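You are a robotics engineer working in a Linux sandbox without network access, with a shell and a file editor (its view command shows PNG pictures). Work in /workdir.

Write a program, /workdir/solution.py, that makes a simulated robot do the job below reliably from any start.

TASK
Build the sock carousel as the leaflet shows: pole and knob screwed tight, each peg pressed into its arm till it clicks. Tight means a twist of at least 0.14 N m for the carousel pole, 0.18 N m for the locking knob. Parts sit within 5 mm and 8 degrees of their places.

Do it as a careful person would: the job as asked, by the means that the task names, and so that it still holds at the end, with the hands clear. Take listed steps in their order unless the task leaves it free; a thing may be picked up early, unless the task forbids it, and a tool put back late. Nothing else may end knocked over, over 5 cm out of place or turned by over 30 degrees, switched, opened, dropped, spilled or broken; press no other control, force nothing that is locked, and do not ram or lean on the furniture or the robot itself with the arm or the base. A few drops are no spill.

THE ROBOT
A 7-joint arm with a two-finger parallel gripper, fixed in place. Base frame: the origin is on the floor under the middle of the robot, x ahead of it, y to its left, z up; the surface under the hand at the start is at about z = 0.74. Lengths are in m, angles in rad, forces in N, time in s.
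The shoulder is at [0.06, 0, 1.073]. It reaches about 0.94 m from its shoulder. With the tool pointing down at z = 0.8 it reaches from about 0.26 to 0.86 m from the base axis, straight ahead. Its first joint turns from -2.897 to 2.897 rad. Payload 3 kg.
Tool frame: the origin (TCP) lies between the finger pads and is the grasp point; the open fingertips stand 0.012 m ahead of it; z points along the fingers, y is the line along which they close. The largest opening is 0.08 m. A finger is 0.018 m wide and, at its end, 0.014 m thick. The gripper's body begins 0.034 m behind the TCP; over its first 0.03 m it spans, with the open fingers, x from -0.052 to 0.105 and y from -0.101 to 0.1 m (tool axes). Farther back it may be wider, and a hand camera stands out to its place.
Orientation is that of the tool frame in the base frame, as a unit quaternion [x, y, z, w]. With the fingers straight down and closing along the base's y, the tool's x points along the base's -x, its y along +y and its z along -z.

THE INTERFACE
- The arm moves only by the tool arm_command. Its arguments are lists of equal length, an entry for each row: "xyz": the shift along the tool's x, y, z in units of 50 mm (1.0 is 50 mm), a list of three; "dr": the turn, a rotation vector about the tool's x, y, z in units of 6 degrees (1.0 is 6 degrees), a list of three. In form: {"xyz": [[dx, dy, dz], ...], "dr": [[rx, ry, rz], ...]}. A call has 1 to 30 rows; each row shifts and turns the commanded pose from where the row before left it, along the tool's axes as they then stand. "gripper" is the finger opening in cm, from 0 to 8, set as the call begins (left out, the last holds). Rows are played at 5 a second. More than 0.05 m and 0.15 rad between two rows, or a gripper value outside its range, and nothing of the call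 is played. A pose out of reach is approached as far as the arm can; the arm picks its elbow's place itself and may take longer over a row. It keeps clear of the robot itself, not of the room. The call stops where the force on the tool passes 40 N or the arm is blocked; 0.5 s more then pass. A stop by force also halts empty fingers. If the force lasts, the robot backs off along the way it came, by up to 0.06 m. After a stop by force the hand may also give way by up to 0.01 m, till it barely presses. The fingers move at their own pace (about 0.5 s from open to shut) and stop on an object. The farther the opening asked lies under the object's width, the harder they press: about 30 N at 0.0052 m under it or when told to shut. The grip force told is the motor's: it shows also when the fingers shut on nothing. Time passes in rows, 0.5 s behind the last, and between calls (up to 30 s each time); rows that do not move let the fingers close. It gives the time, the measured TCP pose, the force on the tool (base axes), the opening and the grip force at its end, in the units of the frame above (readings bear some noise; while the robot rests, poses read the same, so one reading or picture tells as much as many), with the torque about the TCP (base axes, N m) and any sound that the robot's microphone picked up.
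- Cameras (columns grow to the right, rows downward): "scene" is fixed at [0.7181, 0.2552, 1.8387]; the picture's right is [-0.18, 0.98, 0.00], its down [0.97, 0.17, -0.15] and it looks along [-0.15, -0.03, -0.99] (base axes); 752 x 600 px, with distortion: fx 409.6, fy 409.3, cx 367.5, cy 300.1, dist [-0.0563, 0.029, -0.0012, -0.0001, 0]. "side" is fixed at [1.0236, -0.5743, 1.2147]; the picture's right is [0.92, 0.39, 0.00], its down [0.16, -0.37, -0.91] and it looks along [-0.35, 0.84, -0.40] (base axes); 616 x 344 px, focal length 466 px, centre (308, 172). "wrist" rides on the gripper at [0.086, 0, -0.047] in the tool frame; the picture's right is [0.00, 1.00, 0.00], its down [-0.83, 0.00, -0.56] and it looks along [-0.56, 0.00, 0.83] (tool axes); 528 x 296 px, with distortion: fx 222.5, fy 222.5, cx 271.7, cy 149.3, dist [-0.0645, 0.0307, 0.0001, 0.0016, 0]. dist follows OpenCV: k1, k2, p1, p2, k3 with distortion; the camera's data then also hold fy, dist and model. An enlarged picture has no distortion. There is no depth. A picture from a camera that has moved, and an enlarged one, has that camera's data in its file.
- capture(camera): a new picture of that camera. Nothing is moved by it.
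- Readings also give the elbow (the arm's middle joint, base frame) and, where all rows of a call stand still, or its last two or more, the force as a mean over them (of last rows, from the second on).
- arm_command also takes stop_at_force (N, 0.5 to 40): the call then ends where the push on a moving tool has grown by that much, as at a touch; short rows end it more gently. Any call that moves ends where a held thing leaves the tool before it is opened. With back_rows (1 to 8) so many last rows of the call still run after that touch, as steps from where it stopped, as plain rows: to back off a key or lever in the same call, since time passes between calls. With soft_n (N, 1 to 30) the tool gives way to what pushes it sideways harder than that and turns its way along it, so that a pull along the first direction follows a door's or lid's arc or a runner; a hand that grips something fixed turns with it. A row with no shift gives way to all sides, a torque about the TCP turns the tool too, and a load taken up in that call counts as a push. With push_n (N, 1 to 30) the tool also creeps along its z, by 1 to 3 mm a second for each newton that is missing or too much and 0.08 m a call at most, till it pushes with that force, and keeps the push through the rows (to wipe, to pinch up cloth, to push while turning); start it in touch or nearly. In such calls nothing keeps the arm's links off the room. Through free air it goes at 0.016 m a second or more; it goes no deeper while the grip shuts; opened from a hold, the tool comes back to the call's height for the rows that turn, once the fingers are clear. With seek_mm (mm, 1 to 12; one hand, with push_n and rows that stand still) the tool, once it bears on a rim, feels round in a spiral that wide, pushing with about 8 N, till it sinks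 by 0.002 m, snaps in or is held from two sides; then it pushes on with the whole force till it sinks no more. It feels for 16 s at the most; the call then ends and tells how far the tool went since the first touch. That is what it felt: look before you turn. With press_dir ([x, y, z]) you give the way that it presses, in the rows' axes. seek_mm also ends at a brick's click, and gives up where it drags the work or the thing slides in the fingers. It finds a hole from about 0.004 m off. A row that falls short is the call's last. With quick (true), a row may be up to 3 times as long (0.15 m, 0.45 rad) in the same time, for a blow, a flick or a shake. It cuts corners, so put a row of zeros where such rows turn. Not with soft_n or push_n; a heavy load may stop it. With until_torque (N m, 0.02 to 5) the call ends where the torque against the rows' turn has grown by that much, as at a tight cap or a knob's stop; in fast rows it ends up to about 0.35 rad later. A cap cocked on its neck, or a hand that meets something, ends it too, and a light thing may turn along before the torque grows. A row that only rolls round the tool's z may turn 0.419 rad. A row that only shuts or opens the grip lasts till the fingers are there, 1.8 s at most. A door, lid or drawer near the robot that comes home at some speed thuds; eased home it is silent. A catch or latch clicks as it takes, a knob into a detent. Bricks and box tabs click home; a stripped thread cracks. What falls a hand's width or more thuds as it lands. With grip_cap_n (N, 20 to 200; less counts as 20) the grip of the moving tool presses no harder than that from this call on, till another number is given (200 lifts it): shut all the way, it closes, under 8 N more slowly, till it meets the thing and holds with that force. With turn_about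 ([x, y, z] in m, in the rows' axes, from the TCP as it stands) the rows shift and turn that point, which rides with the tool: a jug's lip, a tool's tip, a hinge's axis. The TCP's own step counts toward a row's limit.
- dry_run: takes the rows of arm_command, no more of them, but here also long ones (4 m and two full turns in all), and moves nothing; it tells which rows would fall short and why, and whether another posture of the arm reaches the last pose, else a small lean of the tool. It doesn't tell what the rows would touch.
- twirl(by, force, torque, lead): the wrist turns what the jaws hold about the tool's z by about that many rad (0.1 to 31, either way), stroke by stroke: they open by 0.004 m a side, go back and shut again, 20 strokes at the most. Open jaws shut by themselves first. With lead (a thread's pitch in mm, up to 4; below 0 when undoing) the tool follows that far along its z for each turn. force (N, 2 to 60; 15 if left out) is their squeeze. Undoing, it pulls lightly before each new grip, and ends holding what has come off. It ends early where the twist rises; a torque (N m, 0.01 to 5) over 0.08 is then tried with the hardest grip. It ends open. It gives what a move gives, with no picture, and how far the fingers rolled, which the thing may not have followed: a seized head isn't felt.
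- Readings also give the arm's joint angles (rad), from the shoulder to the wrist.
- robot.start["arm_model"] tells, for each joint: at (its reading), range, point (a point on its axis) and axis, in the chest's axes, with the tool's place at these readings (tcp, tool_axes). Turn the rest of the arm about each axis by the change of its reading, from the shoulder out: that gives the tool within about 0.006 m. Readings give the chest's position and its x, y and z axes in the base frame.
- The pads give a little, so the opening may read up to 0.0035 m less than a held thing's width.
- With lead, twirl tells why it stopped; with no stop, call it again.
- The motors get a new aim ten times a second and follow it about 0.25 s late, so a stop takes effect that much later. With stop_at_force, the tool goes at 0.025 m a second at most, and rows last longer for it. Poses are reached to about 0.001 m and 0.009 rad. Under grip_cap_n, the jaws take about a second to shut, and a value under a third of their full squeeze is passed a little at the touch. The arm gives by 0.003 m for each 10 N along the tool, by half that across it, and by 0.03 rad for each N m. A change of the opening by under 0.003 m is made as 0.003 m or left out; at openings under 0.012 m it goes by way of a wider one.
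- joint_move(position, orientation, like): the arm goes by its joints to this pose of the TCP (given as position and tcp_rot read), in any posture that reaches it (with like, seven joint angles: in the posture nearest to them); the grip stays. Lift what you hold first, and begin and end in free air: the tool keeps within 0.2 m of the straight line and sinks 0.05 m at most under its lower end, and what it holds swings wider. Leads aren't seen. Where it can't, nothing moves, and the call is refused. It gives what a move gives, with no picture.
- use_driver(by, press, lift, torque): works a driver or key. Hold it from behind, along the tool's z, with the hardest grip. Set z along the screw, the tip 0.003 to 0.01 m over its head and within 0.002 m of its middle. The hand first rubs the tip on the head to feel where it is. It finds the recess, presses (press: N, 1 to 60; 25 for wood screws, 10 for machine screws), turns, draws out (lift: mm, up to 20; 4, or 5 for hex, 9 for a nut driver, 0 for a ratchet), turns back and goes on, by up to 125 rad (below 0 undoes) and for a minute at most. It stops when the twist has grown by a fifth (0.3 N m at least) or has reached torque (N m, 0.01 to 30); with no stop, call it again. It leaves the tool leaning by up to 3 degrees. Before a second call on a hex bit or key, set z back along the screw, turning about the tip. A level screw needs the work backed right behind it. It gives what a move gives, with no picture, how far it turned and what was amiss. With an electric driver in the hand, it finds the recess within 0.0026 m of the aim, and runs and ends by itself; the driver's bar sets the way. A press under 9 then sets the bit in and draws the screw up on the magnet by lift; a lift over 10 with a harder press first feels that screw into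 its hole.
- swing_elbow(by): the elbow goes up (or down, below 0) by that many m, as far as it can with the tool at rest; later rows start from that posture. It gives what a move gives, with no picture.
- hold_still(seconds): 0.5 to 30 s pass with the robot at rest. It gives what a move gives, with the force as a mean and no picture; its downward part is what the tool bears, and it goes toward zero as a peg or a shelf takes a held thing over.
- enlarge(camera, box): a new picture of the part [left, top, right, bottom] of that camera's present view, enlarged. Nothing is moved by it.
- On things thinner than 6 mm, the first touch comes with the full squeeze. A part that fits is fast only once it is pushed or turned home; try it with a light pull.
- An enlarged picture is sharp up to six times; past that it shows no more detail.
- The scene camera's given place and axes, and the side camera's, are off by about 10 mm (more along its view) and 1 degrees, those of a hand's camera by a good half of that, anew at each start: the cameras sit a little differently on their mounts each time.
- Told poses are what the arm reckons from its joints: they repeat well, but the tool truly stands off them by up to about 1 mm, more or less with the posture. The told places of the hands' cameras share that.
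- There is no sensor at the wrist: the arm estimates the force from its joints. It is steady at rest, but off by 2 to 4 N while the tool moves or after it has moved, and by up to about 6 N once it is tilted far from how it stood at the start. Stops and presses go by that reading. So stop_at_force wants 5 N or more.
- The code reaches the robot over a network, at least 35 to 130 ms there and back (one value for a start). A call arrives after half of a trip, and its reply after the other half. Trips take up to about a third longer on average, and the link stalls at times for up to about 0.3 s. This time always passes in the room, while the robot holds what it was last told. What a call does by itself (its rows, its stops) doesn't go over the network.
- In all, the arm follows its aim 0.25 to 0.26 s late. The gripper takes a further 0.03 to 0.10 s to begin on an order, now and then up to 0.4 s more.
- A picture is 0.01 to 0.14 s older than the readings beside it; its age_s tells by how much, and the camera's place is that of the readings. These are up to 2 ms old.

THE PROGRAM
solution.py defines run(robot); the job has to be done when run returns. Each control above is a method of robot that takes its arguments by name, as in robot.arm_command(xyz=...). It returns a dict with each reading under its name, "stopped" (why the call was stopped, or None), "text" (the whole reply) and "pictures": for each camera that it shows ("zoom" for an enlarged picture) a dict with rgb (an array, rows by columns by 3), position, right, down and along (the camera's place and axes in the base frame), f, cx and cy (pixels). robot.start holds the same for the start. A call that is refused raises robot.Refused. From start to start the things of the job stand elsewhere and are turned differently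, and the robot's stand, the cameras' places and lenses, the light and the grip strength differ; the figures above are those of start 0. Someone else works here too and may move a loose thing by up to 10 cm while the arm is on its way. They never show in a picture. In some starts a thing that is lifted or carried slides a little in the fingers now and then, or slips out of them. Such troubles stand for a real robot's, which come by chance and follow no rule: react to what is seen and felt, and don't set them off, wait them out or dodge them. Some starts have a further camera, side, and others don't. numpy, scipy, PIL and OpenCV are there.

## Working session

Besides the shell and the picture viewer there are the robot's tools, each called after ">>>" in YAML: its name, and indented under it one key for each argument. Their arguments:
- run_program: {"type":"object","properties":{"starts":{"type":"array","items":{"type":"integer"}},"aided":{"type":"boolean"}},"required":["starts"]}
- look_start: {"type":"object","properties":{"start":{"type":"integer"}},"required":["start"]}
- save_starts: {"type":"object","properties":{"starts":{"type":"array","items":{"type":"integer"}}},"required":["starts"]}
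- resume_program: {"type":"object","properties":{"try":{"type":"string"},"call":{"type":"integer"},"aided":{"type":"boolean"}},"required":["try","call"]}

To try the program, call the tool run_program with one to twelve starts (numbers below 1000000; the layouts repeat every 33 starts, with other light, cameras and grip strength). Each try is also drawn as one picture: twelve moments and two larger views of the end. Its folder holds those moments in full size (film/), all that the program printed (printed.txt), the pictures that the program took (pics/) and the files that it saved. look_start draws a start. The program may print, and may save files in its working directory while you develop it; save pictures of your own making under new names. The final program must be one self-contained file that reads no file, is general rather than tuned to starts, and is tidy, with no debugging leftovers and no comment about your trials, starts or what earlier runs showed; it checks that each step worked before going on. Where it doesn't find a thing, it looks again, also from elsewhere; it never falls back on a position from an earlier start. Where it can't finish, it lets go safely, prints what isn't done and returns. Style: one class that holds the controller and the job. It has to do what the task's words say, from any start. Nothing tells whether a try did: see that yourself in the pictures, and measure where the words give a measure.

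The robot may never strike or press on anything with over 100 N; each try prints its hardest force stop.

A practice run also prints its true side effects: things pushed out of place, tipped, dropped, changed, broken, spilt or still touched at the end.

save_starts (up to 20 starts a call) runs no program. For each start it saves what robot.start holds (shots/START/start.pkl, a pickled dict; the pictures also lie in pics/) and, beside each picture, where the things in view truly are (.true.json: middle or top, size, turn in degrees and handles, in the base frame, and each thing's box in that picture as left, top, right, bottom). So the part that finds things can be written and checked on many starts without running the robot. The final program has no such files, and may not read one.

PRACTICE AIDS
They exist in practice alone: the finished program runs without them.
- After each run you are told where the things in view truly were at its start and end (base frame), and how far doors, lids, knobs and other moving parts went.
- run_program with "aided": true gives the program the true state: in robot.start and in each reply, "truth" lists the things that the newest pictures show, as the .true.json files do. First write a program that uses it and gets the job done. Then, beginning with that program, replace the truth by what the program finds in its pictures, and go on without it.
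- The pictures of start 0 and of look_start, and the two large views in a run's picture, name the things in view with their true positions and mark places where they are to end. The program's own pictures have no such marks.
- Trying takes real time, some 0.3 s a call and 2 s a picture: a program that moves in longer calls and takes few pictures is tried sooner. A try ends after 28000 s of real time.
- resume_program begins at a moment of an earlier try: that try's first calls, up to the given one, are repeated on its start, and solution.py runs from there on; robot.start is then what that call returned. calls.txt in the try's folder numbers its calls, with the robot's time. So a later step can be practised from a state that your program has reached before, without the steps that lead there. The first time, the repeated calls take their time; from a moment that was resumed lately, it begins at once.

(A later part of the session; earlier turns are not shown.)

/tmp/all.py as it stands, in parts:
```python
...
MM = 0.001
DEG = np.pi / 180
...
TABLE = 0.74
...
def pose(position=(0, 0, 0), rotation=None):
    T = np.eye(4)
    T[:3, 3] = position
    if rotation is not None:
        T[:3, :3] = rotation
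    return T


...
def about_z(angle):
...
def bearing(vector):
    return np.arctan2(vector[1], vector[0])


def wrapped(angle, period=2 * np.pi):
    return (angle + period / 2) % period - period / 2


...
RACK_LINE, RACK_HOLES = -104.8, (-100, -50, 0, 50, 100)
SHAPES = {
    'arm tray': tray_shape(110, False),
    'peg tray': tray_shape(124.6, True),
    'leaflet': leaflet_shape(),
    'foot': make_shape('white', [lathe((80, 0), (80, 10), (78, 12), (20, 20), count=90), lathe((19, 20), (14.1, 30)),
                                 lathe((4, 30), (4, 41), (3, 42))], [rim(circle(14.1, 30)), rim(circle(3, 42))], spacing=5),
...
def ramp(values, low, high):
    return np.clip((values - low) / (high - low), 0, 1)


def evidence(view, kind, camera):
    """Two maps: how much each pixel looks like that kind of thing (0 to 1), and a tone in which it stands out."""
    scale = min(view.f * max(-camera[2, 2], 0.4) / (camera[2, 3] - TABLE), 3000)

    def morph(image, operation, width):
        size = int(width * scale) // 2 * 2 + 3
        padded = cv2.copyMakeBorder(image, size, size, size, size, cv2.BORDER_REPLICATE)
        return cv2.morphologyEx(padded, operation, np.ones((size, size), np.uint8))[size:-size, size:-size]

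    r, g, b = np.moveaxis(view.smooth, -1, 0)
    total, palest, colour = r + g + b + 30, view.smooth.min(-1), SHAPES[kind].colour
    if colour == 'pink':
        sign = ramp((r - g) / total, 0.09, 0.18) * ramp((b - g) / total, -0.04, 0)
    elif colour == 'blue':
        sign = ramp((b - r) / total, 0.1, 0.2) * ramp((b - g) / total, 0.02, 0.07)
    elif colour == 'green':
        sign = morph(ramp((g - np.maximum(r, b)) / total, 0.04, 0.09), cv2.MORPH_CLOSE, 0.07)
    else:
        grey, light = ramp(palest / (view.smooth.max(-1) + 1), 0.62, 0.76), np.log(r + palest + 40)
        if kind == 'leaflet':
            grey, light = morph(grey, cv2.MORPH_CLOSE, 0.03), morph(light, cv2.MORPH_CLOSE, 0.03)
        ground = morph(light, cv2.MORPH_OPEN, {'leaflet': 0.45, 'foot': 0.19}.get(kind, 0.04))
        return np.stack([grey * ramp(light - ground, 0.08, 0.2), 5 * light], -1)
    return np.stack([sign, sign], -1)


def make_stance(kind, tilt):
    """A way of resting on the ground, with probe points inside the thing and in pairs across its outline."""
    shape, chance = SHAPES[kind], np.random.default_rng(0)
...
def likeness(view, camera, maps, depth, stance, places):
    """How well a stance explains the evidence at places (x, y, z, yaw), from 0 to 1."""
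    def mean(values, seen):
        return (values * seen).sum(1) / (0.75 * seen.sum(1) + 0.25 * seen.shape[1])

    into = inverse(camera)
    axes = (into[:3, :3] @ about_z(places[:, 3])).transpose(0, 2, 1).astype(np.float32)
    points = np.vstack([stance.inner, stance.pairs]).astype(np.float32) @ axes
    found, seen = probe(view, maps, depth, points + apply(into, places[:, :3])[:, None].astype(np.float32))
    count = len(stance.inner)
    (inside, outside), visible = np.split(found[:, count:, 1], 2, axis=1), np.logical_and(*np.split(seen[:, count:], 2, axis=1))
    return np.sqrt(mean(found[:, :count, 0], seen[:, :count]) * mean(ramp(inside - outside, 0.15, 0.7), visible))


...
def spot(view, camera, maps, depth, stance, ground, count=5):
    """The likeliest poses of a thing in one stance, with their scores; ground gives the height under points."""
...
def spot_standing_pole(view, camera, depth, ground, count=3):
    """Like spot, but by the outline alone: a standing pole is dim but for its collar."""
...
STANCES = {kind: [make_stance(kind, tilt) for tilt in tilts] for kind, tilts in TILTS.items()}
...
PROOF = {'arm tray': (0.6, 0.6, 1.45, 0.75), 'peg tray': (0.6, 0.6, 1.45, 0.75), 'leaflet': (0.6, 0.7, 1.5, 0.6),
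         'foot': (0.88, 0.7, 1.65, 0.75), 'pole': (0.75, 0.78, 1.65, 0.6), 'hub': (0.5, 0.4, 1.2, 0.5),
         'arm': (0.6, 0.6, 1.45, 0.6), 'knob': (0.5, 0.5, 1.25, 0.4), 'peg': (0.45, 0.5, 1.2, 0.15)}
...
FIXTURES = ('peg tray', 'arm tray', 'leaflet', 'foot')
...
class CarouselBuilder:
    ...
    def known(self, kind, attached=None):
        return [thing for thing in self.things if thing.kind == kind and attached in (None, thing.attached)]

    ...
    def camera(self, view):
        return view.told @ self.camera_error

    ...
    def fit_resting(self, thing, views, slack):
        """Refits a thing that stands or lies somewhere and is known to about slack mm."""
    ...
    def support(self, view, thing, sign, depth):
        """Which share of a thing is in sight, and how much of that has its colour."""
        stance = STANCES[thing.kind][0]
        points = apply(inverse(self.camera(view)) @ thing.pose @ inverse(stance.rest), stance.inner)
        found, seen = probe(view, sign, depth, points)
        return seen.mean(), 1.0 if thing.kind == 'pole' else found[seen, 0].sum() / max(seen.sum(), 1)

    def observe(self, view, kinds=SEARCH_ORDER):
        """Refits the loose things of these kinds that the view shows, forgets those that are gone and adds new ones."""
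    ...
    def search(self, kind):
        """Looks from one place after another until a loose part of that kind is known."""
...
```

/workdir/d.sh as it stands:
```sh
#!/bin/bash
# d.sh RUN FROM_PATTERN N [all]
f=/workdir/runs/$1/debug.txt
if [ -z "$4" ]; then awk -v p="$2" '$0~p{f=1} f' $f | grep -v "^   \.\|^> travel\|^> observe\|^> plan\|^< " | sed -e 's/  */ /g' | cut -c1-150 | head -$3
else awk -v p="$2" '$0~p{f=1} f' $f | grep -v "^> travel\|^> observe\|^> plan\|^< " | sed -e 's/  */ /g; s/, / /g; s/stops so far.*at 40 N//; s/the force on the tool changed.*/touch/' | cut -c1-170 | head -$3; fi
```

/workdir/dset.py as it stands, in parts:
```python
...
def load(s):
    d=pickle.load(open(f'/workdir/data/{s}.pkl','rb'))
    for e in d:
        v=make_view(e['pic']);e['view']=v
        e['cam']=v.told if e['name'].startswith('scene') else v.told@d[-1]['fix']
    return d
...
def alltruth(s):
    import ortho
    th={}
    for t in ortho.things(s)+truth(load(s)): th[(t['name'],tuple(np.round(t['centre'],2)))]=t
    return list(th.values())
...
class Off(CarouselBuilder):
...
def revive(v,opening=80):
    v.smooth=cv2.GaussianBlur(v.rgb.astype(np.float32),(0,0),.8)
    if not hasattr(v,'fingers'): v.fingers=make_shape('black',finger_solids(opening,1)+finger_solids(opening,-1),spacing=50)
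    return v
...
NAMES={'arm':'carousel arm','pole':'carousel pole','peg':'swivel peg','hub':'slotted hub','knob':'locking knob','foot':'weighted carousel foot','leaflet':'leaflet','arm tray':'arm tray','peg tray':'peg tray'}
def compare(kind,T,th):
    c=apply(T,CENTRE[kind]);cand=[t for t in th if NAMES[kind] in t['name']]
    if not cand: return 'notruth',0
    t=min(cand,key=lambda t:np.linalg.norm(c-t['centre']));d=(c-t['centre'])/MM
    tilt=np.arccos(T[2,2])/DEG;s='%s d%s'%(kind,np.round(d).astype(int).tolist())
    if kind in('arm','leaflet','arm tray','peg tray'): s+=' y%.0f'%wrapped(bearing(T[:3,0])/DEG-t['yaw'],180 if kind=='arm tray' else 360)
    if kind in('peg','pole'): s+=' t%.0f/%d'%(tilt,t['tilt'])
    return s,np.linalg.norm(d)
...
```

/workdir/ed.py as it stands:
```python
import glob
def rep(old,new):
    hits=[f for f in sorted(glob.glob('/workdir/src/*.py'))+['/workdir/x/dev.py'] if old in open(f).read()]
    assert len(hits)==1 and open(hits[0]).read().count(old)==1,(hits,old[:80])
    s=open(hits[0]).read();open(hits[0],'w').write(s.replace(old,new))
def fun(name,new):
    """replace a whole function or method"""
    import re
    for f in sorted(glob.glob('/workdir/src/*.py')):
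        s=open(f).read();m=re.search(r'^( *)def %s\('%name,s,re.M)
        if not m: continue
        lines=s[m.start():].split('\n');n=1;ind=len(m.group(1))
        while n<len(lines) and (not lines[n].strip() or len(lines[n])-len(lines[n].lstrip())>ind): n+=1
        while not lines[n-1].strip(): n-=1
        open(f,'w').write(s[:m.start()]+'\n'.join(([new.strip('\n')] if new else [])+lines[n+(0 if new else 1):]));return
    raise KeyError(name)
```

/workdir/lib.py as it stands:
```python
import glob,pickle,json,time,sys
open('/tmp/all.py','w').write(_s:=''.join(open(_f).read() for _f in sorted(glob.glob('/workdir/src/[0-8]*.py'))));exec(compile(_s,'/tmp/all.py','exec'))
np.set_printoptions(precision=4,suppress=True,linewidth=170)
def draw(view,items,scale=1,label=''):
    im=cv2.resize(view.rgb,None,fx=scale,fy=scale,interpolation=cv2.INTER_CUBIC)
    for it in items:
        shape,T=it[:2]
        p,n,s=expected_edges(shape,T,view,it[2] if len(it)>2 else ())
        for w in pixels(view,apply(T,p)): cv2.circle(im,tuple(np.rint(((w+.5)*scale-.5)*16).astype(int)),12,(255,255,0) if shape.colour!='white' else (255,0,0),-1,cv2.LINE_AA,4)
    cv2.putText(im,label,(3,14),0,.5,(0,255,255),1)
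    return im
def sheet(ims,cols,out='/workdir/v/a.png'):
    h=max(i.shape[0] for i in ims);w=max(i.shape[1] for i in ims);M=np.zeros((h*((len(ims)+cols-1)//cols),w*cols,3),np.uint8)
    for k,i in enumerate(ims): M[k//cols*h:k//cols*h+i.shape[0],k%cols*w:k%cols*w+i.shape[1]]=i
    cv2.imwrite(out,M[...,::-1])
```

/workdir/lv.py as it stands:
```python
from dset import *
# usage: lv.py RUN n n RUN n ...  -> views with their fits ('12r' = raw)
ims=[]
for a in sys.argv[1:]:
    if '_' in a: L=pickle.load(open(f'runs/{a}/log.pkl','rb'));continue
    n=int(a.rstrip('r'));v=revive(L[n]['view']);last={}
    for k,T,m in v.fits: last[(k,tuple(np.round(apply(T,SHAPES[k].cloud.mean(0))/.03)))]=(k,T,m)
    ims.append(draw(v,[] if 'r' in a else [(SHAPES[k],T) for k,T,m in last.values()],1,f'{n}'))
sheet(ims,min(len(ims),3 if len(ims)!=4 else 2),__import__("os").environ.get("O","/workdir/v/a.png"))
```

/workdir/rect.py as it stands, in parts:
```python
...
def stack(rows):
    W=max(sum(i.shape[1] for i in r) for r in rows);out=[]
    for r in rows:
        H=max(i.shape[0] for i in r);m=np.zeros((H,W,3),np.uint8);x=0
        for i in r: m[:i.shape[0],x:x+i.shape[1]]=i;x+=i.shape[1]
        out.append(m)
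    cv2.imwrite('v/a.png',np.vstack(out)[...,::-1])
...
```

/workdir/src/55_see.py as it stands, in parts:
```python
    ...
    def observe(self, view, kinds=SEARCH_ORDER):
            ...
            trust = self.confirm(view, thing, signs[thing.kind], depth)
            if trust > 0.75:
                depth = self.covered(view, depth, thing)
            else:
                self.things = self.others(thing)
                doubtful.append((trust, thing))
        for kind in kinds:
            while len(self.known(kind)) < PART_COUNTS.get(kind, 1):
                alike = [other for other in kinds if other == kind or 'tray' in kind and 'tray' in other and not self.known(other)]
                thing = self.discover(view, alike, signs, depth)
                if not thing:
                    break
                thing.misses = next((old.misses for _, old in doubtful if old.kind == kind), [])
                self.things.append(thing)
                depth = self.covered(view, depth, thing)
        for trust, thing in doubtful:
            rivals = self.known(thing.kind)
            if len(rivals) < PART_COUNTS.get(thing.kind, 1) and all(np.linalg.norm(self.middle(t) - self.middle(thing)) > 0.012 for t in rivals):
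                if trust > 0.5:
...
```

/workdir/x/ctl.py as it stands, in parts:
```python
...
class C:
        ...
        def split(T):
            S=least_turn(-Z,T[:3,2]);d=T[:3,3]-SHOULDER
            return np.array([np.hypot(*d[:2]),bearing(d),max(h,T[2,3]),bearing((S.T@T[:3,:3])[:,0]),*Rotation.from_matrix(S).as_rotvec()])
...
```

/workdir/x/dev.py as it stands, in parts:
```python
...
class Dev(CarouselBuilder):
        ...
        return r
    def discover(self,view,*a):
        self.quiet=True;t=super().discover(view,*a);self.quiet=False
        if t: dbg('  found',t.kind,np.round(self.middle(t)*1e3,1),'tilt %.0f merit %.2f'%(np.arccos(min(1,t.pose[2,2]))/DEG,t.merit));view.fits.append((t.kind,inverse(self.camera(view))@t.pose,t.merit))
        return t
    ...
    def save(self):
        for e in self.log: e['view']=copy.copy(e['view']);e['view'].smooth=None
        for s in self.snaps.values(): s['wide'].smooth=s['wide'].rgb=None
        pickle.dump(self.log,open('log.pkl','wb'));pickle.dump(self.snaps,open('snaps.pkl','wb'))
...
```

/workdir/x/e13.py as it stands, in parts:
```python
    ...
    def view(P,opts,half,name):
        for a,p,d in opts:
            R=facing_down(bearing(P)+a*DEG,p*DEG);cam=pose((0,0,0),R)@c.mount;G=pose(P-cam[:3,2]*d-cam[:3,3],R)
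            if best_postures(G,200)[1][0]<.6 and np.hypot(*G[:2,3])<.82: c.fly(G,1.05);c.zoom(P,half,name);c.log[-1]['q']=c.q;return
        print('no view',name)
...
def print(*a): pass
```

```bash
cd /workdir && for s in 8 5 15; do echo == $s; ./d.sh 028_start$s "survey" 22 | grep -v "fit foot"; done; OMP_NUM_THREADS=1 python3 lv.py 028_start8 0 1 2 028_start5 0 1 2
```

```text
== 8
> survey
> view_from 0.6
look 0
 found arm tray [752.2 123.3 748.7] tilt 0 merit 1.67
 found foot [506.7 288.8 748.5] tilt 0 merit 1.77
> view_from 0.6
look 1
 fit arm tray [1] match [0.77] n 149 [-0.2 -1.6 0. ] [ 0. -0. -0. -0.] at [749.8 118.2 740. ] tilt 0.0
 found leaflet [882.9 407. 880. ] tilt 0 merit 1.65
> view_from 0.6
look 2
 fit arm tray [2] match [0.77] n 149 [ 0.4 -0.1 0. ] [ 0. -0. -0.1 -0. ] at [750.2 118.2 740. ] tilt 0.0
 fit leaflet [2] match [0.96] n 80 [0.1 0.1 0. ] [-0. 0. 0. 0.] at [895.6 427.7 740. ] tilt 0.0
> view_from 0.6
look 3
 fit arm tray [3] match [0.85] n 133 [1.3 1.8 0. ] [-0. -0. 0.3 0. ] at [751.5 120. 740. ] tilt 0.0
 fit leaflet [3] match [0.86] n 72 [-3.4 2.1 -0. ] [-0. 0. 0.3 -0. ] at [892.1 429.8 740. ] tilt 0.0
> view_from 0.6
look 4
== 5
> survey
> view_from 0.6
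look 0
 found peg tray [793.9 39.3 764.3] tilt 0 merit 1.56
 found leaflet [946.7 340.1 880. ] tilt 0 merit 1.70
 found foot [570.7 297.8 748.5] tilt 0 merit 1.82
> view_from 0.6
look 1
 fit peg tray [1] match [0.68] n 189 [ 1.1 5.3 -0. ] [ 0. 0. -0.2 -0. ] at [819.4 78.9 740. ] tilt 0.0
 fit leaflet [1] match [0.8] n 69 [-5.6 3.6 -0. ] [-0. -0. -1.4 -0. ] at [952.2 365. 740. ] tilt 0.0
 found peg tray [795. 45. 764.3] tilt 0 merit 1.61
 found foot [567.8 305. 748.5] tilt 0 merit 1.72
> view_from 0.6
look 2
 fit leaflet [2] match [0.81] n 70 [-1.7 -0.2 -0. ] [-0. -0. -0.1 -0. ] at [950.5 364.8 740. ] tilt 0.0
 fit peg tray [2] match [0.68] n 190 [ 0.7 -0.1 -0. ] [0. 0. 0.1 0. ] at [820. 79.1 740. ] tilt 0.0
 found arm tray [807.4 85.3 748.7] tilt 0 merit 1.60
> calibrate foot
look 3
== 15
> survey
> view_from 0.6
look 0
 found peg tray [800.1 176.8 764.3] tilt 0 merit 1.64
 found foot [606.2 444. 748.5] tilt 0 merit 1.91
> view_from 0.6
look 1
 fit peg tray [1] match [0.8] n 197 [ 6.4 -1. 0. ] [0. 0. 0.1 0. ] at [830.2 210.4 740. ] tilt 0.0
 found arm tray [364.1 576.3 748.7] tilt 0 merit 1.89
> view_from 0.6
look 2
 fit peg tray [2] match [0.78] n 198 [ 0.1 -0.4 -0. ] [ 0. -0. 0.1 0. ] at [830.2 210.1 740. ] tilt 0.0
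 fit arm tray [2] match [0.95] n 159 [ 0.3 -0.2 0. ] [0. 0. 0. 0.] at [362.2 572.8 740. ] tilt 0.0
> view_from 0.6
look 3
 fit peg tray [3] match [0.88] n 161 [ 7.6 -1.1 0. ] [ 0. 0. -0.1 0. ] at [837.9 208.9 740. ] tilt 0.0
 fit arm tray [3] match [0.94] n 154 [1.1 3.2 0. ] [ 0. -0. -0.2 -0. ] at [363.3 576. 740. ] tilt 0.0
> view_from 0.6
look 4
```

View /workdir/v/a.png

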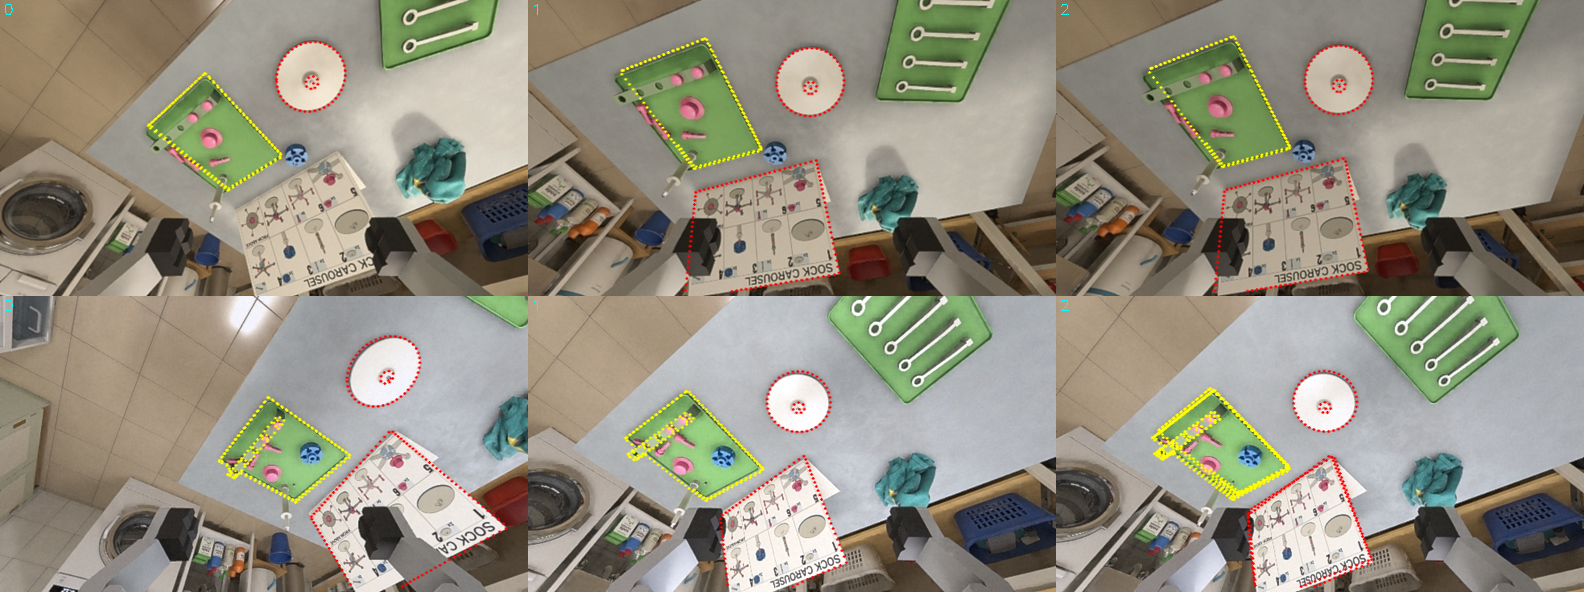

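```bash
cd /workdir && for r in runs/02[5-8]_*; do echo -n "$(basename $r): "; awk '/  cal /{f=1} /> pick|> attach/{if(f)exit} f&&/fit (arm tray|peg tray|leaflet)/' $r/debug.txt | sed -e 's/  */ /g' | sed -E 's/ fit (a|p|l)[a-z ]+\[([0-9, ]+)\] match \[([0-9. ]+)\].*/\1:\3/' | tr '\n' '|'; echo -n " views before cal: "; awk '/> calibrate/{exit} /^look/{n++} END{print n}' $r/debug.txt; done; ./d.sh 028_start15 "look 4" 24
```

```text
025_start1: a:0.97|p:0.87|l:0.69|a:0.88|l:0.66 0. |p:0.7|l:0.7 0.75| views before cal: 1
025_start11: a:0.87|p:0.85|l:0.87|a:0.78|l:0.87 0. |p:0.68|l:0.92 0.96| views before cal: 1
025_start2: p:0.89|a:0.96|l:0.97|a:0.75|l:0.97 0. |p:0.75|l:0.99 0.98| views before cal: 4
025_start3: p:0.88|l:0.9|a:0.93|a:0.76|l:0.86 0.94|p:0.7|l:0.87 1. | views before cal: 3
025_start4: p:0.82|l:0.86|a:0.84|a:0.71|l:0.84 0. |p:0.62|l:0.77 0.99| views before cal: 2
025_start6: p:0.86|a:0.97|l:0.87|a:0.74|l:0.89 0.54|p:0.61|l:0.84 1. | views before cal: 2
026_start0: p:0.9|a:0.86|l:0.72|a:0.82|l:0.74 0. |p:0.66|l:0.7 0.26| views before cal: 1
026_start10: a:0.97|p:0.79|l:0.78|a:0.84|l:0.81 0. |p:0.64|l:0.84 1. | views before cal: 1
026_start17:  views before cal: 7
026_start18: a:0.95|p:0.83|l:0.86|a:0.65|l:0.87 0. |p:0.64|l:0.81 0.99| views before cal: 1
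026_start34: a:0.98|p:0.93|l:0.91|a:0.72|l:0.91 0. |p:0.81|l:0.93 0.96| views before cal: 2
026_start5: p:0.85|a:0.96|l:0.72|a:0.78|l:0.81 0. |p:0.64|l:0.83 1. | views before cal: 2
026_start7: a:0.97|p:0.82|l:0.69|a:0.85|l:0.59 1. |p:0.71|l:0.66 1. | views before cal: 1
026_start9: a:0.85|p:0.86|l:0.99|a:0.77|l:0.99 0. |p:0.73|l:0.95 1. | views before cal: 1
027_start0: p:0.9|a:0.86|l:0.74|a:0.82|l:0.74 0. |p:0.72|l:0.68 0.22| views before cal: 1
027_start17: a:0.93|p:0.83|l:0.83|a:0.79|l:0.83 0.1 |p:0.64|l:0.83 0. | views before cal: 7
027_start18: a:0.94|p:0.88|l:0.86|a:0.72|l:0.86 0. |p:0.78|l:0.76 0.99| views before cal: 1
027_start4: a:0.98|p:0.88|l:0.89|a:0.74|l:0.87 0. |p:0.7|l:0.88 0.99| views before cal: 2
027_start5: l:0.94|a:0.69|p:0.83|a:0.44|l:0.94 1. |p:0.68|l:0.94 1. | views before cal: 2
027_start7: a:0.97|p:0.82|l:0.68|a:0.84|l:0.6 1. |p:0.71|l:0.68 1. | views before cal: 1
028_start12: a:0.79|l:0.79|p:0.78|a:0.93|l:0.79 0.96|p:0.65|l:0.76 0.94| views before cal: 2
028_start13: a:0.96|p:0.78|l:0.88|a:0.91|l:0.8 0.95|p:0.71|l:0.91 1. | views before cal: 1
028_start14: a:0.99|p:0.78|l:0.74|a:0.76|l:0.65 1. |p:0.7|l:0.51 1. | views before cal: 1
028_start15: a:0.94|p:0.84|l:0.83|a:0.76|l:0.88 0. |p:0.72|l:0.88 0. | views before cal: 14
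028_start16: a:0.96|p:0.78|l:0.92|a:0.82|l:0.87 0. |p:0.66|l:0.91 1. | views before cal: 2
028_start19: a:0.75|l:0.86|p:0.74|a:0.62|l:0.86 0. |p:0.67|l:0.74 0.88| views before cal: 2
028_start5: l:0.94|a:0.82|p:0.83|a:0.46|l:0.93 1. |p:0.7|l:0.92 1. | views before cal: 3
028_start8: l:0.92|p:0.78|a:0.86|a:0.5|l:0.75 0.99|p:0.71|l:0.76 1. | views before cal: 7
look 4
 fit peg tray [4] match [0.81] n 186 [-8.1 1.1 -0. ] [ 0. -0. -0.2 -0. ] at [829.9 210. 740. ] tilt 0.0
 fit foot [4] match [0.86] n 43 [-12.7 3.5 -0. ] [-0. 0. 0. 0.] at [613.9 444. 740. ] tilt 0.0
 fit arm tray [4] match [0.97] n 86 [-5.9 -1.1 -0. ] [-0. -0. -0.1 -0. ] at [357.3 574.9 740. ] tilt 0.0
> view_from 0.6
look 5
 fit foot [5] match [0.23] n 31 [3.4 2.5 0. ] [-0. 0. -0. -0.] at [617.4 446.6 740. ] tilt 0.0
 fit arm tray [5] match [0.92] n 147 [20.8 1.4 0. ] [ 0. -0. -0.2 -0. ] at [378.2 576.3 740. ] tilt 0.0
> view_from 0.6
look 6
 fit peg tray [6] match [0.75] n 179 [-0. 4.6 0. ] [ 0. -0. -0.4 -0. ] at [830.1 214.4 740. ] tilt 0.0
 fit arm tray [6] match [0.36] n 70 [-3.8 -5.6 -0. ] [ 0. 0. -0.9 -0. ] at [374.3 570.7 740. ] tilt 0.0
 found foot [610.2 447.7 748.5] tilt 0 merit 1.83
! survey RuntimeError('the foot and the trays were not all found')
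> survey
> view_from 0.6
look 7
 found peg tray [796.7 183.1 764.3] tilt 0 merit 1.69
 found foot [605.1 443.5 748.5] tilt 0 merit 1.90
> view_from 0.6
look 8
 fit peg tray [8] match [0.67] n 175 [ 6. -10.2 0. ] [ 0. 0. -0.4 0. ] at [826.4 207.6 740. ] tilt 0.0
 fit foot [8] match [0.93] n 41 [ 9.4 -5.1 0. ] [-0. -0. 0. 0.] at [614.2 438.3 740. ] tilt 0.0
 found arm tray [354.6 566.7 748.7] tilt 0 merit 1.80
```

```bash
cd /workdir && OMP_NUM_THREADS=1 python3 lv.py 028_start15 0 1 3 13 027_start17 1 6; grep -n "found leaflet" runs/028_start15/debug.txt runs/027_start17/debug.txt
```

```text
runs/028_start15/debug.txt:118:  found leaflet [ 819.1 -794.1  880. ] tilt 0 merit 1.55
runs/027_start17/debug.txt:50:  found leaflet [ 16.7 447.5 880. ] tilt 0 merit 1.56
```

View /workdir/v/a.png

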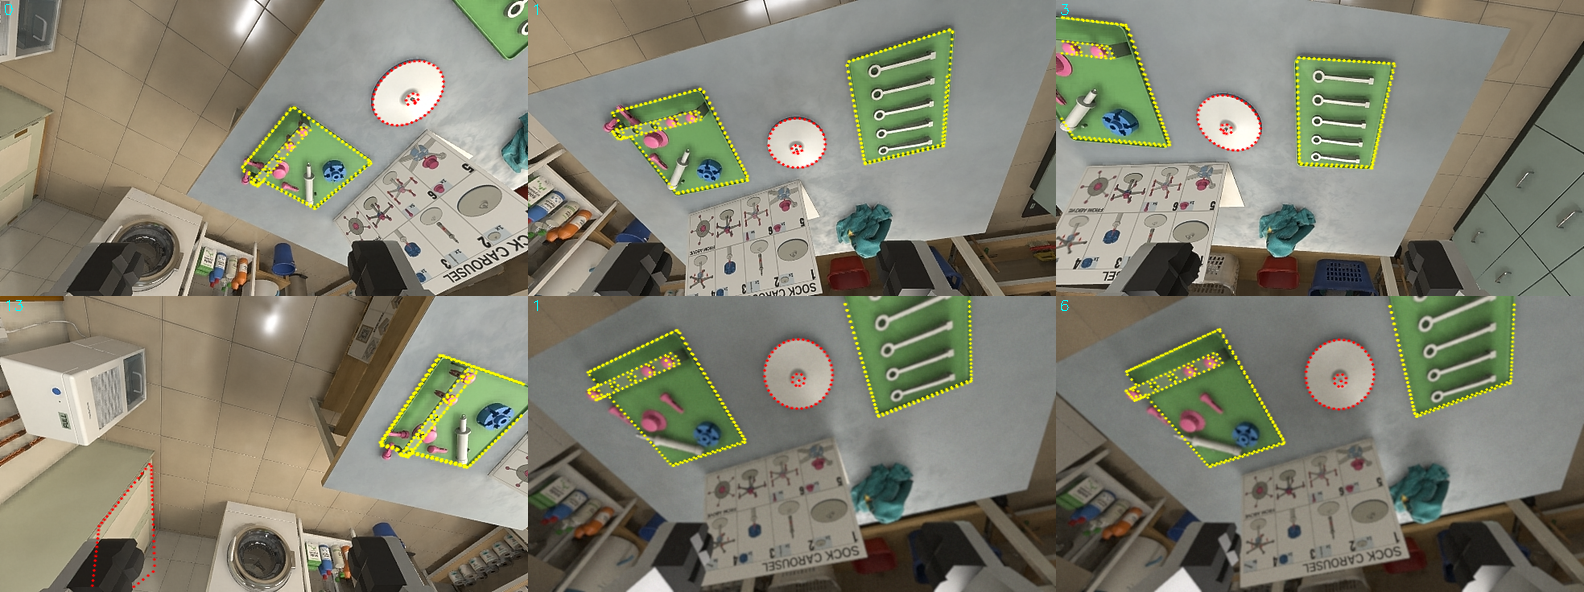

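```bash
cd /workdir && cat > a1.py <<'E'
from dset import *
ims=[]
for run,n in (('028_start15',1),('027_start17',1),('028_start8',1),('028_start8',55)):
    L=pickle.load(open(f'runs/{run}/log.pkl','rb'));v=revive(L[n]['view'])
    r,g,b=np.moveaxis(v.smooth,-1,0);w=(r-b)/(r+g+b+30)
    light=np.log(v.smooth.sum(-1)+40)
    bh=cv2.morphologyEx(light,cv2.MORPH_BLACKHAT,np.ones((7,7),np.uint8))
    f=lambda a:cv2.resize(np.dstack([np.clip(a,0,255).astype(np.uint8)]*3),(528,296))
    ims+= [cv2.resize(v.rgb,(528,296)),f(128+(w-np.median(w))*2000),f(bh*1500)]
from PIL import Image
Image.fromarray(np.vstack([np.hstack(ims[k:k+3]) for k in range(0,len(ims),3)])).save('v/a.png')
import ortho
for s in range(20):
    th=alltruth(s);g=lambda k:[t for t in th if NAMES[k] in t['name']][0]
    try: l,f,p=g('leaflet'),g('foot'),g('peg tray')
    except IndexError: continue
    d=(np.array(l['centre'])-p['centre'])@about_z(p['yaw']*DEG)
    print(s,'r %.2f'%np.linalg.norm(l['centre'][:2]),'yaw-b %.0f'%wrapped(l['yaw']-bearing(l['centre'])/DEG,360),'dfoot %.2f'%np.linalg.norm((np.array(l['centre'])-f['centre'])[:2]),np.round(d[:2],2),round(wrapped(l['yaw']-p['yaw'],360)),end=' | ')
E
OMP_NUM_THREADS=1 python3 a1.py
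```

```text
0 r 1.04 yaw-b -47 dfoot 0.39 [-0.1   0.32] 10 | 1 r 1.00 yaw-b -62 dfoot 0.36 [-0.13  0.28] 10 | 2 r 0.96 yaw-b -61 dfoot 0.37 [-0.12  0.31] -2 | 3 r 0.94 yaw-b -85 dfoot 0.40 [-0.06  0.32] -9 | 4 r 0.92 yaw-b -51 dfoot 0.35 [-0.04  0.34] 10 | 5 r 1.03 yaw-b -51 dfoot 0.39 [-0.07  0.31] 7 | 6 r 1.05 yaw-b -54 dfoot 0.37 [-0.03  0.31] 11 | 7 r 0.96 yaw-b -54 dfoot 0.34 [-0.13  0.32] 15 | 8 r 1.00 yaw-b -57 dfoot 0.41 [-0.06  0.33] 1 | 9 r 0.95 yaw-b -78 dfoot 0.27 [-0.08  0.32] -8 | 10 r 1.03 yaw-b -68 dfoot 0.32 [-0.22  0.28] 13 | 11 r 0.99 yaw-b -72 dfoot 0.40 [-0.01  0.34] -16 | 12 r 0.98 yaw-b -62 dfoot 0.31 [-0.12  0.32] -2 | 13 r 1.01 yaw-b -73 dfoot 0.31 [-0.09  0.34] -14 | 14 r 0.97 yaw-b -79 dfoot 0.31 [-0.14  0.32] -2 | 15 r 1.07 yaw-b -57 dfoot 0.33 [-0.08  0.31] 8 | 16 r 0.96 yaw-b -79 dfoot 0.39 [-0.11  0.32] -5 | 17 r 0.92 yaw-b -65 dfoot 0.34 [-0.15  0.31] -1 | 18 r 0.96 yaw-b -50 dfoot 0.37 [-0.05  0.32] 6 | 19 r 0.96 yaw-b -58 dfoot 0.41 [-0.15  0.29] 18 | 
```

View /workdir/v/a.png

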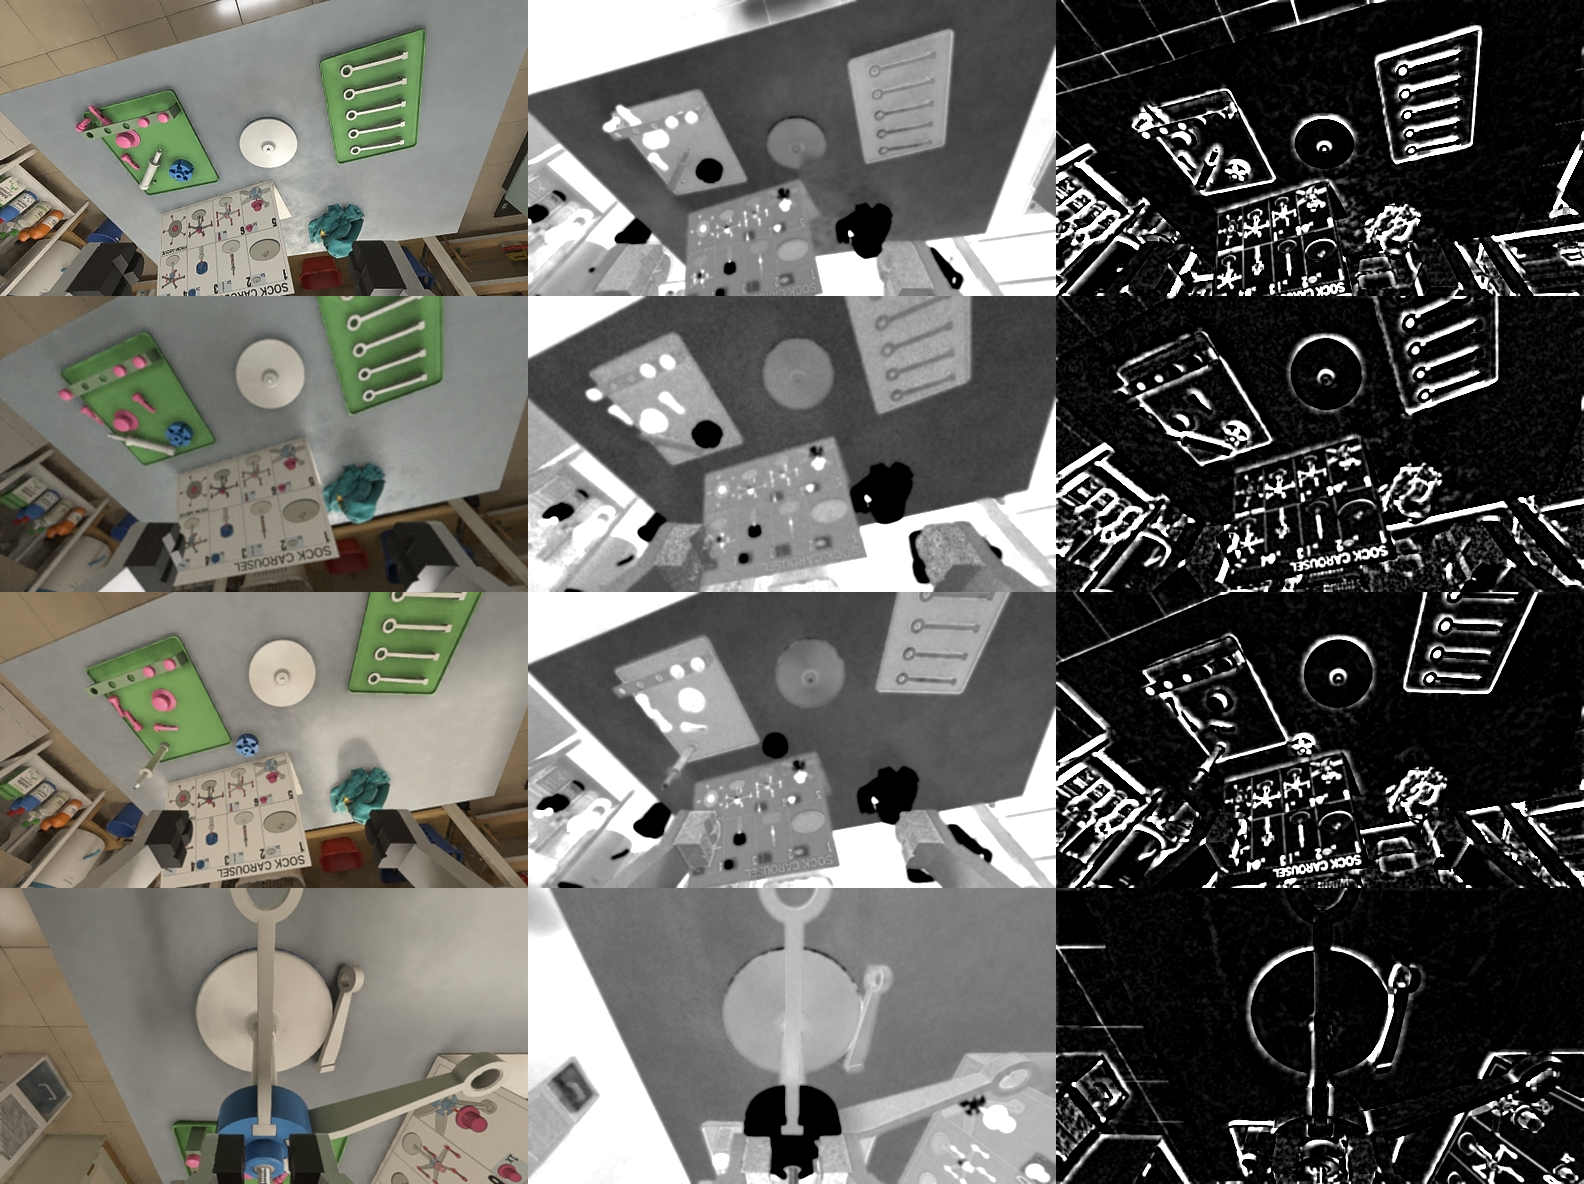

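```bash
cd /workdir && cp -r src /tmp/src_c7 && cat > /tmp/e.py <<'E'
from ed import *
fun('evidence','''
def evidence(view, kind, camera):
    """Maps of how much each pixel looks like that kind of thing (0 to 1), and of the tones in which it stands out."""
    scale = min(view.f * max(-camera[2, 2], 0.4) / (camera[2, 3] - TABLE), 3000)

    def morph(image, operation, width):
        size = int(width * scale) // 2 * 2 + 3
        padded = cv2.copyMakeBorder(image, size, size, size, size, cv2.BORDER_REPLICATE)
        return cv2.morphologyEx(padded, operation, np.ones((size, size), np.uint8))[size:-size, size:-size]

    r, g, b = np.moveaxis(view.smooth, -1, 0)
    total, palest, colour = r + g + b + 30, view.smooth.min(-1), SHAPES[kind].colour
    if colour == 'pink':
        sign = ramp((r - g) / total, 0.09, 0.18) * ramp((b - g) / total, -0.04, 0)
    elif colour == 'blue':
        sign = ramp((b - r) / total, 0.1, 0.2) * ramp((b - g) / total, 0.02, 0.07)
    elif colour == 'green':
        sign = morph(ramp((g - np.maximum(r, b)) / total, 0.04, 0.09), cv2.MORPH_CLOSE, 0.07)
    else:  # white things are lighter than what is round them, or else a little warmer in hue than the grey table
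        grey, light, warmth = ramp(palest / (view.smooth.max(-1) + 1), 0.62, 0.76), np.log(r + palest + 40), (r - b) / total
        warmth -= np.percentile(np.append(warmth[(grey == 1) & (palest > 60)], 0), 20)
        cream = grey * ramp(warmth, 0.008, 0.016) * ramp(warmth, 0.065, 0.05)
        if kind == 'leaflet':
            grey, light, cream = (morph(image, cv2.MORPH_CLOSE, 0.03) for image in (grey, light, cream))
        ground = morph(light, cv2.MORPH_OPEN, {'leaflet': 0.45, 'foot': 0.19}.get(kind, 0.04))
        return np.stack([np.maximum(grey * ramp(light - ground, 0.08, 0.2), cream), 5 * light, cream], -1)
    return np.stack([sign, sign], -1)
''')
rep("np.split(found[:, count:, 1], 2, axis=1)","np.split(found[:, count:, 1:], 2, axis=1)")
rep("mean(ramp(inside - outside, 0.15, 0.7), visible))","mean(ramp((inside - outside).max(-1), 0.15, 0.7), visible))")
E
PYTHONPATH=$PYTHONPATH:. python3 /tmp/e.py; cat lib.py | head -20; cat ortho.py | head -20; nproc; ls runs/028_start8 | head -20
```

```text
import glob,pickle,json,time,sys
open('/tmp/all.py','w').write(_s:=''.join(open(_f).read() for _f in sorted(glob.glob('/workdir/src/[0-8]*.py'))));exec(compile(_s,'/tmp/all.py','exec'))
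np.set_printoptions(precision=4,suppress=True,linewidth=170)
def draw(view,items,scale=1,label=''):
    im=cv2.resize(view.rgb,None,fx=scale,fy=scale,interpolation=cv2.INTER_CUBIC)
    for it in items:
        shape,T=it[:2]
        p,n,s=expected_edges(shape,T,view,it[2] if len(it)>2 else ())
        for w in pixels(view,apply(T,p)): cv2.circle(im,tuple(np.rint(((w+.5)*scale-.5)*16).astype(int)),12,(255,255,0) if shape.colour!='white' else (255,0,0),-1,cv2.LINE_AA,4)
    cv2.putText(im,label,(3,14),0,.5,(0,255,255),1)
    return im
def sheet(ims,cols,out='/workdir/v/a.png'):
    h=max(i.shape[0] for i in ims);w=max(i.shape[1] for i in ims);M=np.zeros((h*((len(ims)+cols-1)//cols),w*cols,3),np.uint8)
    for k,i in enumerate(ims): M[k//cols*h:k//cols*h+i.shape[0],k%cols*w:k%cols*w+i.shape[1]]=i
    cv2.imwrite(out,M[...,::-1])
import json,pickle,sys,numpy as np,glob,cv2
def proj(p,P):
    d=P-np.array(p['position']); x=d@np.array(p['right']);y=d@np.array(p['down']);z=d@np.array(p['along'])
    x=x/z;y=y/z
    if p.get('dist') is not None:
        k1,k2,p1,p2,k3=p['dist'];r2=x*x+y*y;g=1+k1*r2+k2*r2*r2+k3*r2**3
        x,y=x*g+2*p1*x*y+p2*(r2+2*x*x),y*g+p1*(r2+2*y*y)+2*p2*x*y
    return np.stack([p['f']*x+p['cx'],p.get('fy',p['f'])*y+p['cy']],-1)
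def things(s):
    th={}
    for f in glob.glob(f'shots/{s}/pics/*.true.json'):
        for t in json.load(open(f))['things']: th[(t['name'],tuple(t['centre']))]=t
    return list(th.values())
if __name__=='__main__':
  ims=[]
  for s in map(int,sys.argv[2:]):
    st=pickle.load(open(f'shots/{s}/start.pkl','rb'));p=st['pictures']['scene'];th=things(s)
    c=np.mean([t['centre'] for t in th if t['name'] in('swivel peg','carousel pole','slotted hub')],0)
    a=np.arctan2(c[1],c[0]);f=np.array([np.cos(a),np.sin(a),0]);r=np.array([np.sin(a),-np.cos(a),0]);c[2]=.755
    n=400;u,v=np.meshgrid(np.arange(n)-n/2,np.arange(n)-n/2)
2
calls.txt
debug.txt
film
film.png
log.pkl
pics
printed.txt
snaps.pkl
solution.py
```

```bash
cd /workdir && cat > /tmp/e.py <<'E'
from ed import *
rep('''    if colour == 'pink':
        sign = ramp((r - g) / total, 0.09, 0.18) * ramp((b - g) / total, -0.04, 0)
''','''    pink = ramp((r - g) / total, 0.09, 0.18) * ramp((b - g) / total, -0.04, 0)
    if colour == 'pink':
        sign = pink
''')
rep('''    elif colour == 'green':
        sign = morph(ramp((g - np.maximum(r, b)) / total, 0.04, 0.09), cv2.MORPH_CLOSE, 0.07)
''','''    elif colour == 'green':  # the peg tray is the one that holds something pink
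        green = ramp((g - np.maximum(r, b)) / total, 0.04, 0.09)
        patches = cv2.connectedComponents(morph((green + pink > 0.3).astype(np.uint8), cv2.MORPH_DILATE, 0.01))[1]
        sign = morph(green * (np.isin(patches, patches[pink > 0.8]) == (kind == 'peg tray')), cv2.MORPH_CLOSE, 0.07)
''')
rep('''                alike = [other for other in kinds if other == kind or 'tray' in kind and 'tray' in other and not self.known(other)]
                thing = self.discover(view, alike, signs, depth)
''','''                thing = self.discover(view, kind, signs[kind], depth)
''')
fun('discover','''
    def discover(self, view, kind, sign, depth):
        """The thing of that kind that best explains what is left unexplained in the view, if any does."""
        camera, best = self.camera(view), None
        guesses = [guess for stance in STANCES[kind] for guess in spot(view, camera, sign, depth, stance, self.ground)]
        if kind == 'pole':
            guesses += spot_standing_pole(view, camera, depth, self.ground)
        for tray, x in itertools.product(self.known('peg tray'), RACK_HOLES) if kind == 'peg' else ():
            peg = Record(kind=kind, pose=tray.pose @ pose(np.array([x, RACK_LINE, 7]) * MM))
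            share, coloured = self.support(view, peg, sign, depth)
            guesses.append((coloured * (share > 0.15), peg.pose))
        guesses.sort(key=lambda guess: -guess[0])
        if guesses and kind == 'peg tray':
            guesses[1] = guesses[0][0], guesses[0][1] @ pose(rotation=about_z(np.pi))
        least_score, least_match, least_merit, least_share = PROOF[kind]
        for score, T in guesses[:5]:
            if score < max(least_score, guesses[0][0] - 0.25):
                break
            thing = Record(kind=kind, pose=T, attached=False, view=view, misses=[])
            result = self.fit_resting(thing, [view], 8 if kind in FIXTURES else 3)
            share, coloured = self.support(view, thing, sign, depth)
            thing.merit = score + result.match
            sound = result.match > least_match and thing.merit > least_merit and share > least_share and coloured > 0.45
            if sound and result.count > 8 and (best is None or thing.merit > best.merit):
                best = thing
        return best
''')
E
PYTHONPATH=$PYTHONPATH:. python3 /tmp/e.py
cat > a1.py <<'E'
from dset import *
import re
runs=sys.argv[1:]
for run in runs:
    s=int(run.split('start')[1])%33;th=alltruth(s)
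    txt=open(f'runs/{run}/debug.txt').read().split('> calibrate')[0];n=len(re.findall(r'^look',txt,re.M))
    L=pickle.load(open(f'runs/{run}/log.pkl','rb'));out=[]
    for k in range(min(n,7)):
        if k==2 and n>3: continue
        c=Off();v=revive(L[k]['view']);c.observe(v,FIXTURES);o=''
        for t in c.things:
            d,e=compare(t.kind,t.pose,th);y=re.search(r' y(-?\d+)',d);bad=e>20 or (y and abs(int(y.group(1)))>5)
            o+=t.kind[0]+'%d'%(t.merit*100-100)+('!(%s)'%d.split(' d')[1] if bad else '')+' '
        out.append(o)
    print(run,'| '.join(out),flush=True)
E
R=$(ls runs | grep "^02[568]"); echo $R | xargs -n 11 -P2 env OMP_NUM_THREADS=1 python3 a1.py
```

```text
025_start1 p80 a86 f91 
026_start5 p58 l68 f81 | p56 l69!([-20, 6, 0] y4) f80 
025_start11 p66 a86 l76 f79 
026_start7 p67 a92 l58 f90 
026_start9 p76 a89 l71 f88 
025_start2 p69 l83 | p73 l84 f74 | a70 l76 f83 
028_start12 p56 a76 l76 f80 | p57 l68 f82 
028_start13 p62 a63 l64 f90 
025_start3 p78 l81 f76 | p79 l84 f83 | p82 a80 l83 f100 
028_start14 p67 a93 l81 f86 
025_start4 a84 f89 | p82 l59 f92 
025_start6 p78 l54 f82 | p68 a89 l71 f88 
026_start0 p82 a83 l70 f88 
026_start10 p65 a86 l75!([25, -9, 0] y-0) f88 
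028_start15 p63 f90 | p60!([20, -17, 0] y-0) a88 l64 f90 | p68!([22, -14, 0] y0) a88 f87!([23, -7, 0]) | p69 a81 f87 | a81!([24, -2, 0] y-0) | p65 f87 
028_start16 a88 f94 | p72 l71 f94 
028_start19 a87 l59 f88 | p61 l82 f92 
026_start17 p53 l54 f91 | p71 a82 l61 f94 | a80 l59 f91 | p55 l54 f91 | a87 l53!([-1190, 307, 0] y91) | p60 a78 l58!([-4, 20, 0] y0) f94 
026_start18 p78 a85 l70 f94 
028_start5 p56 l72 f83 | p59 l71!([-21, 5, 0] y4) f74 | p57 l74!([-22, 5, 0] y4) f74 
026_start34 p76 l75 f81 | p82 a68 l80 f82 
028_start8 p58 l80 f79 | p67 l80 f88 | p68 l77 f85 | p52 l74 f84 | a64 | p62 
```

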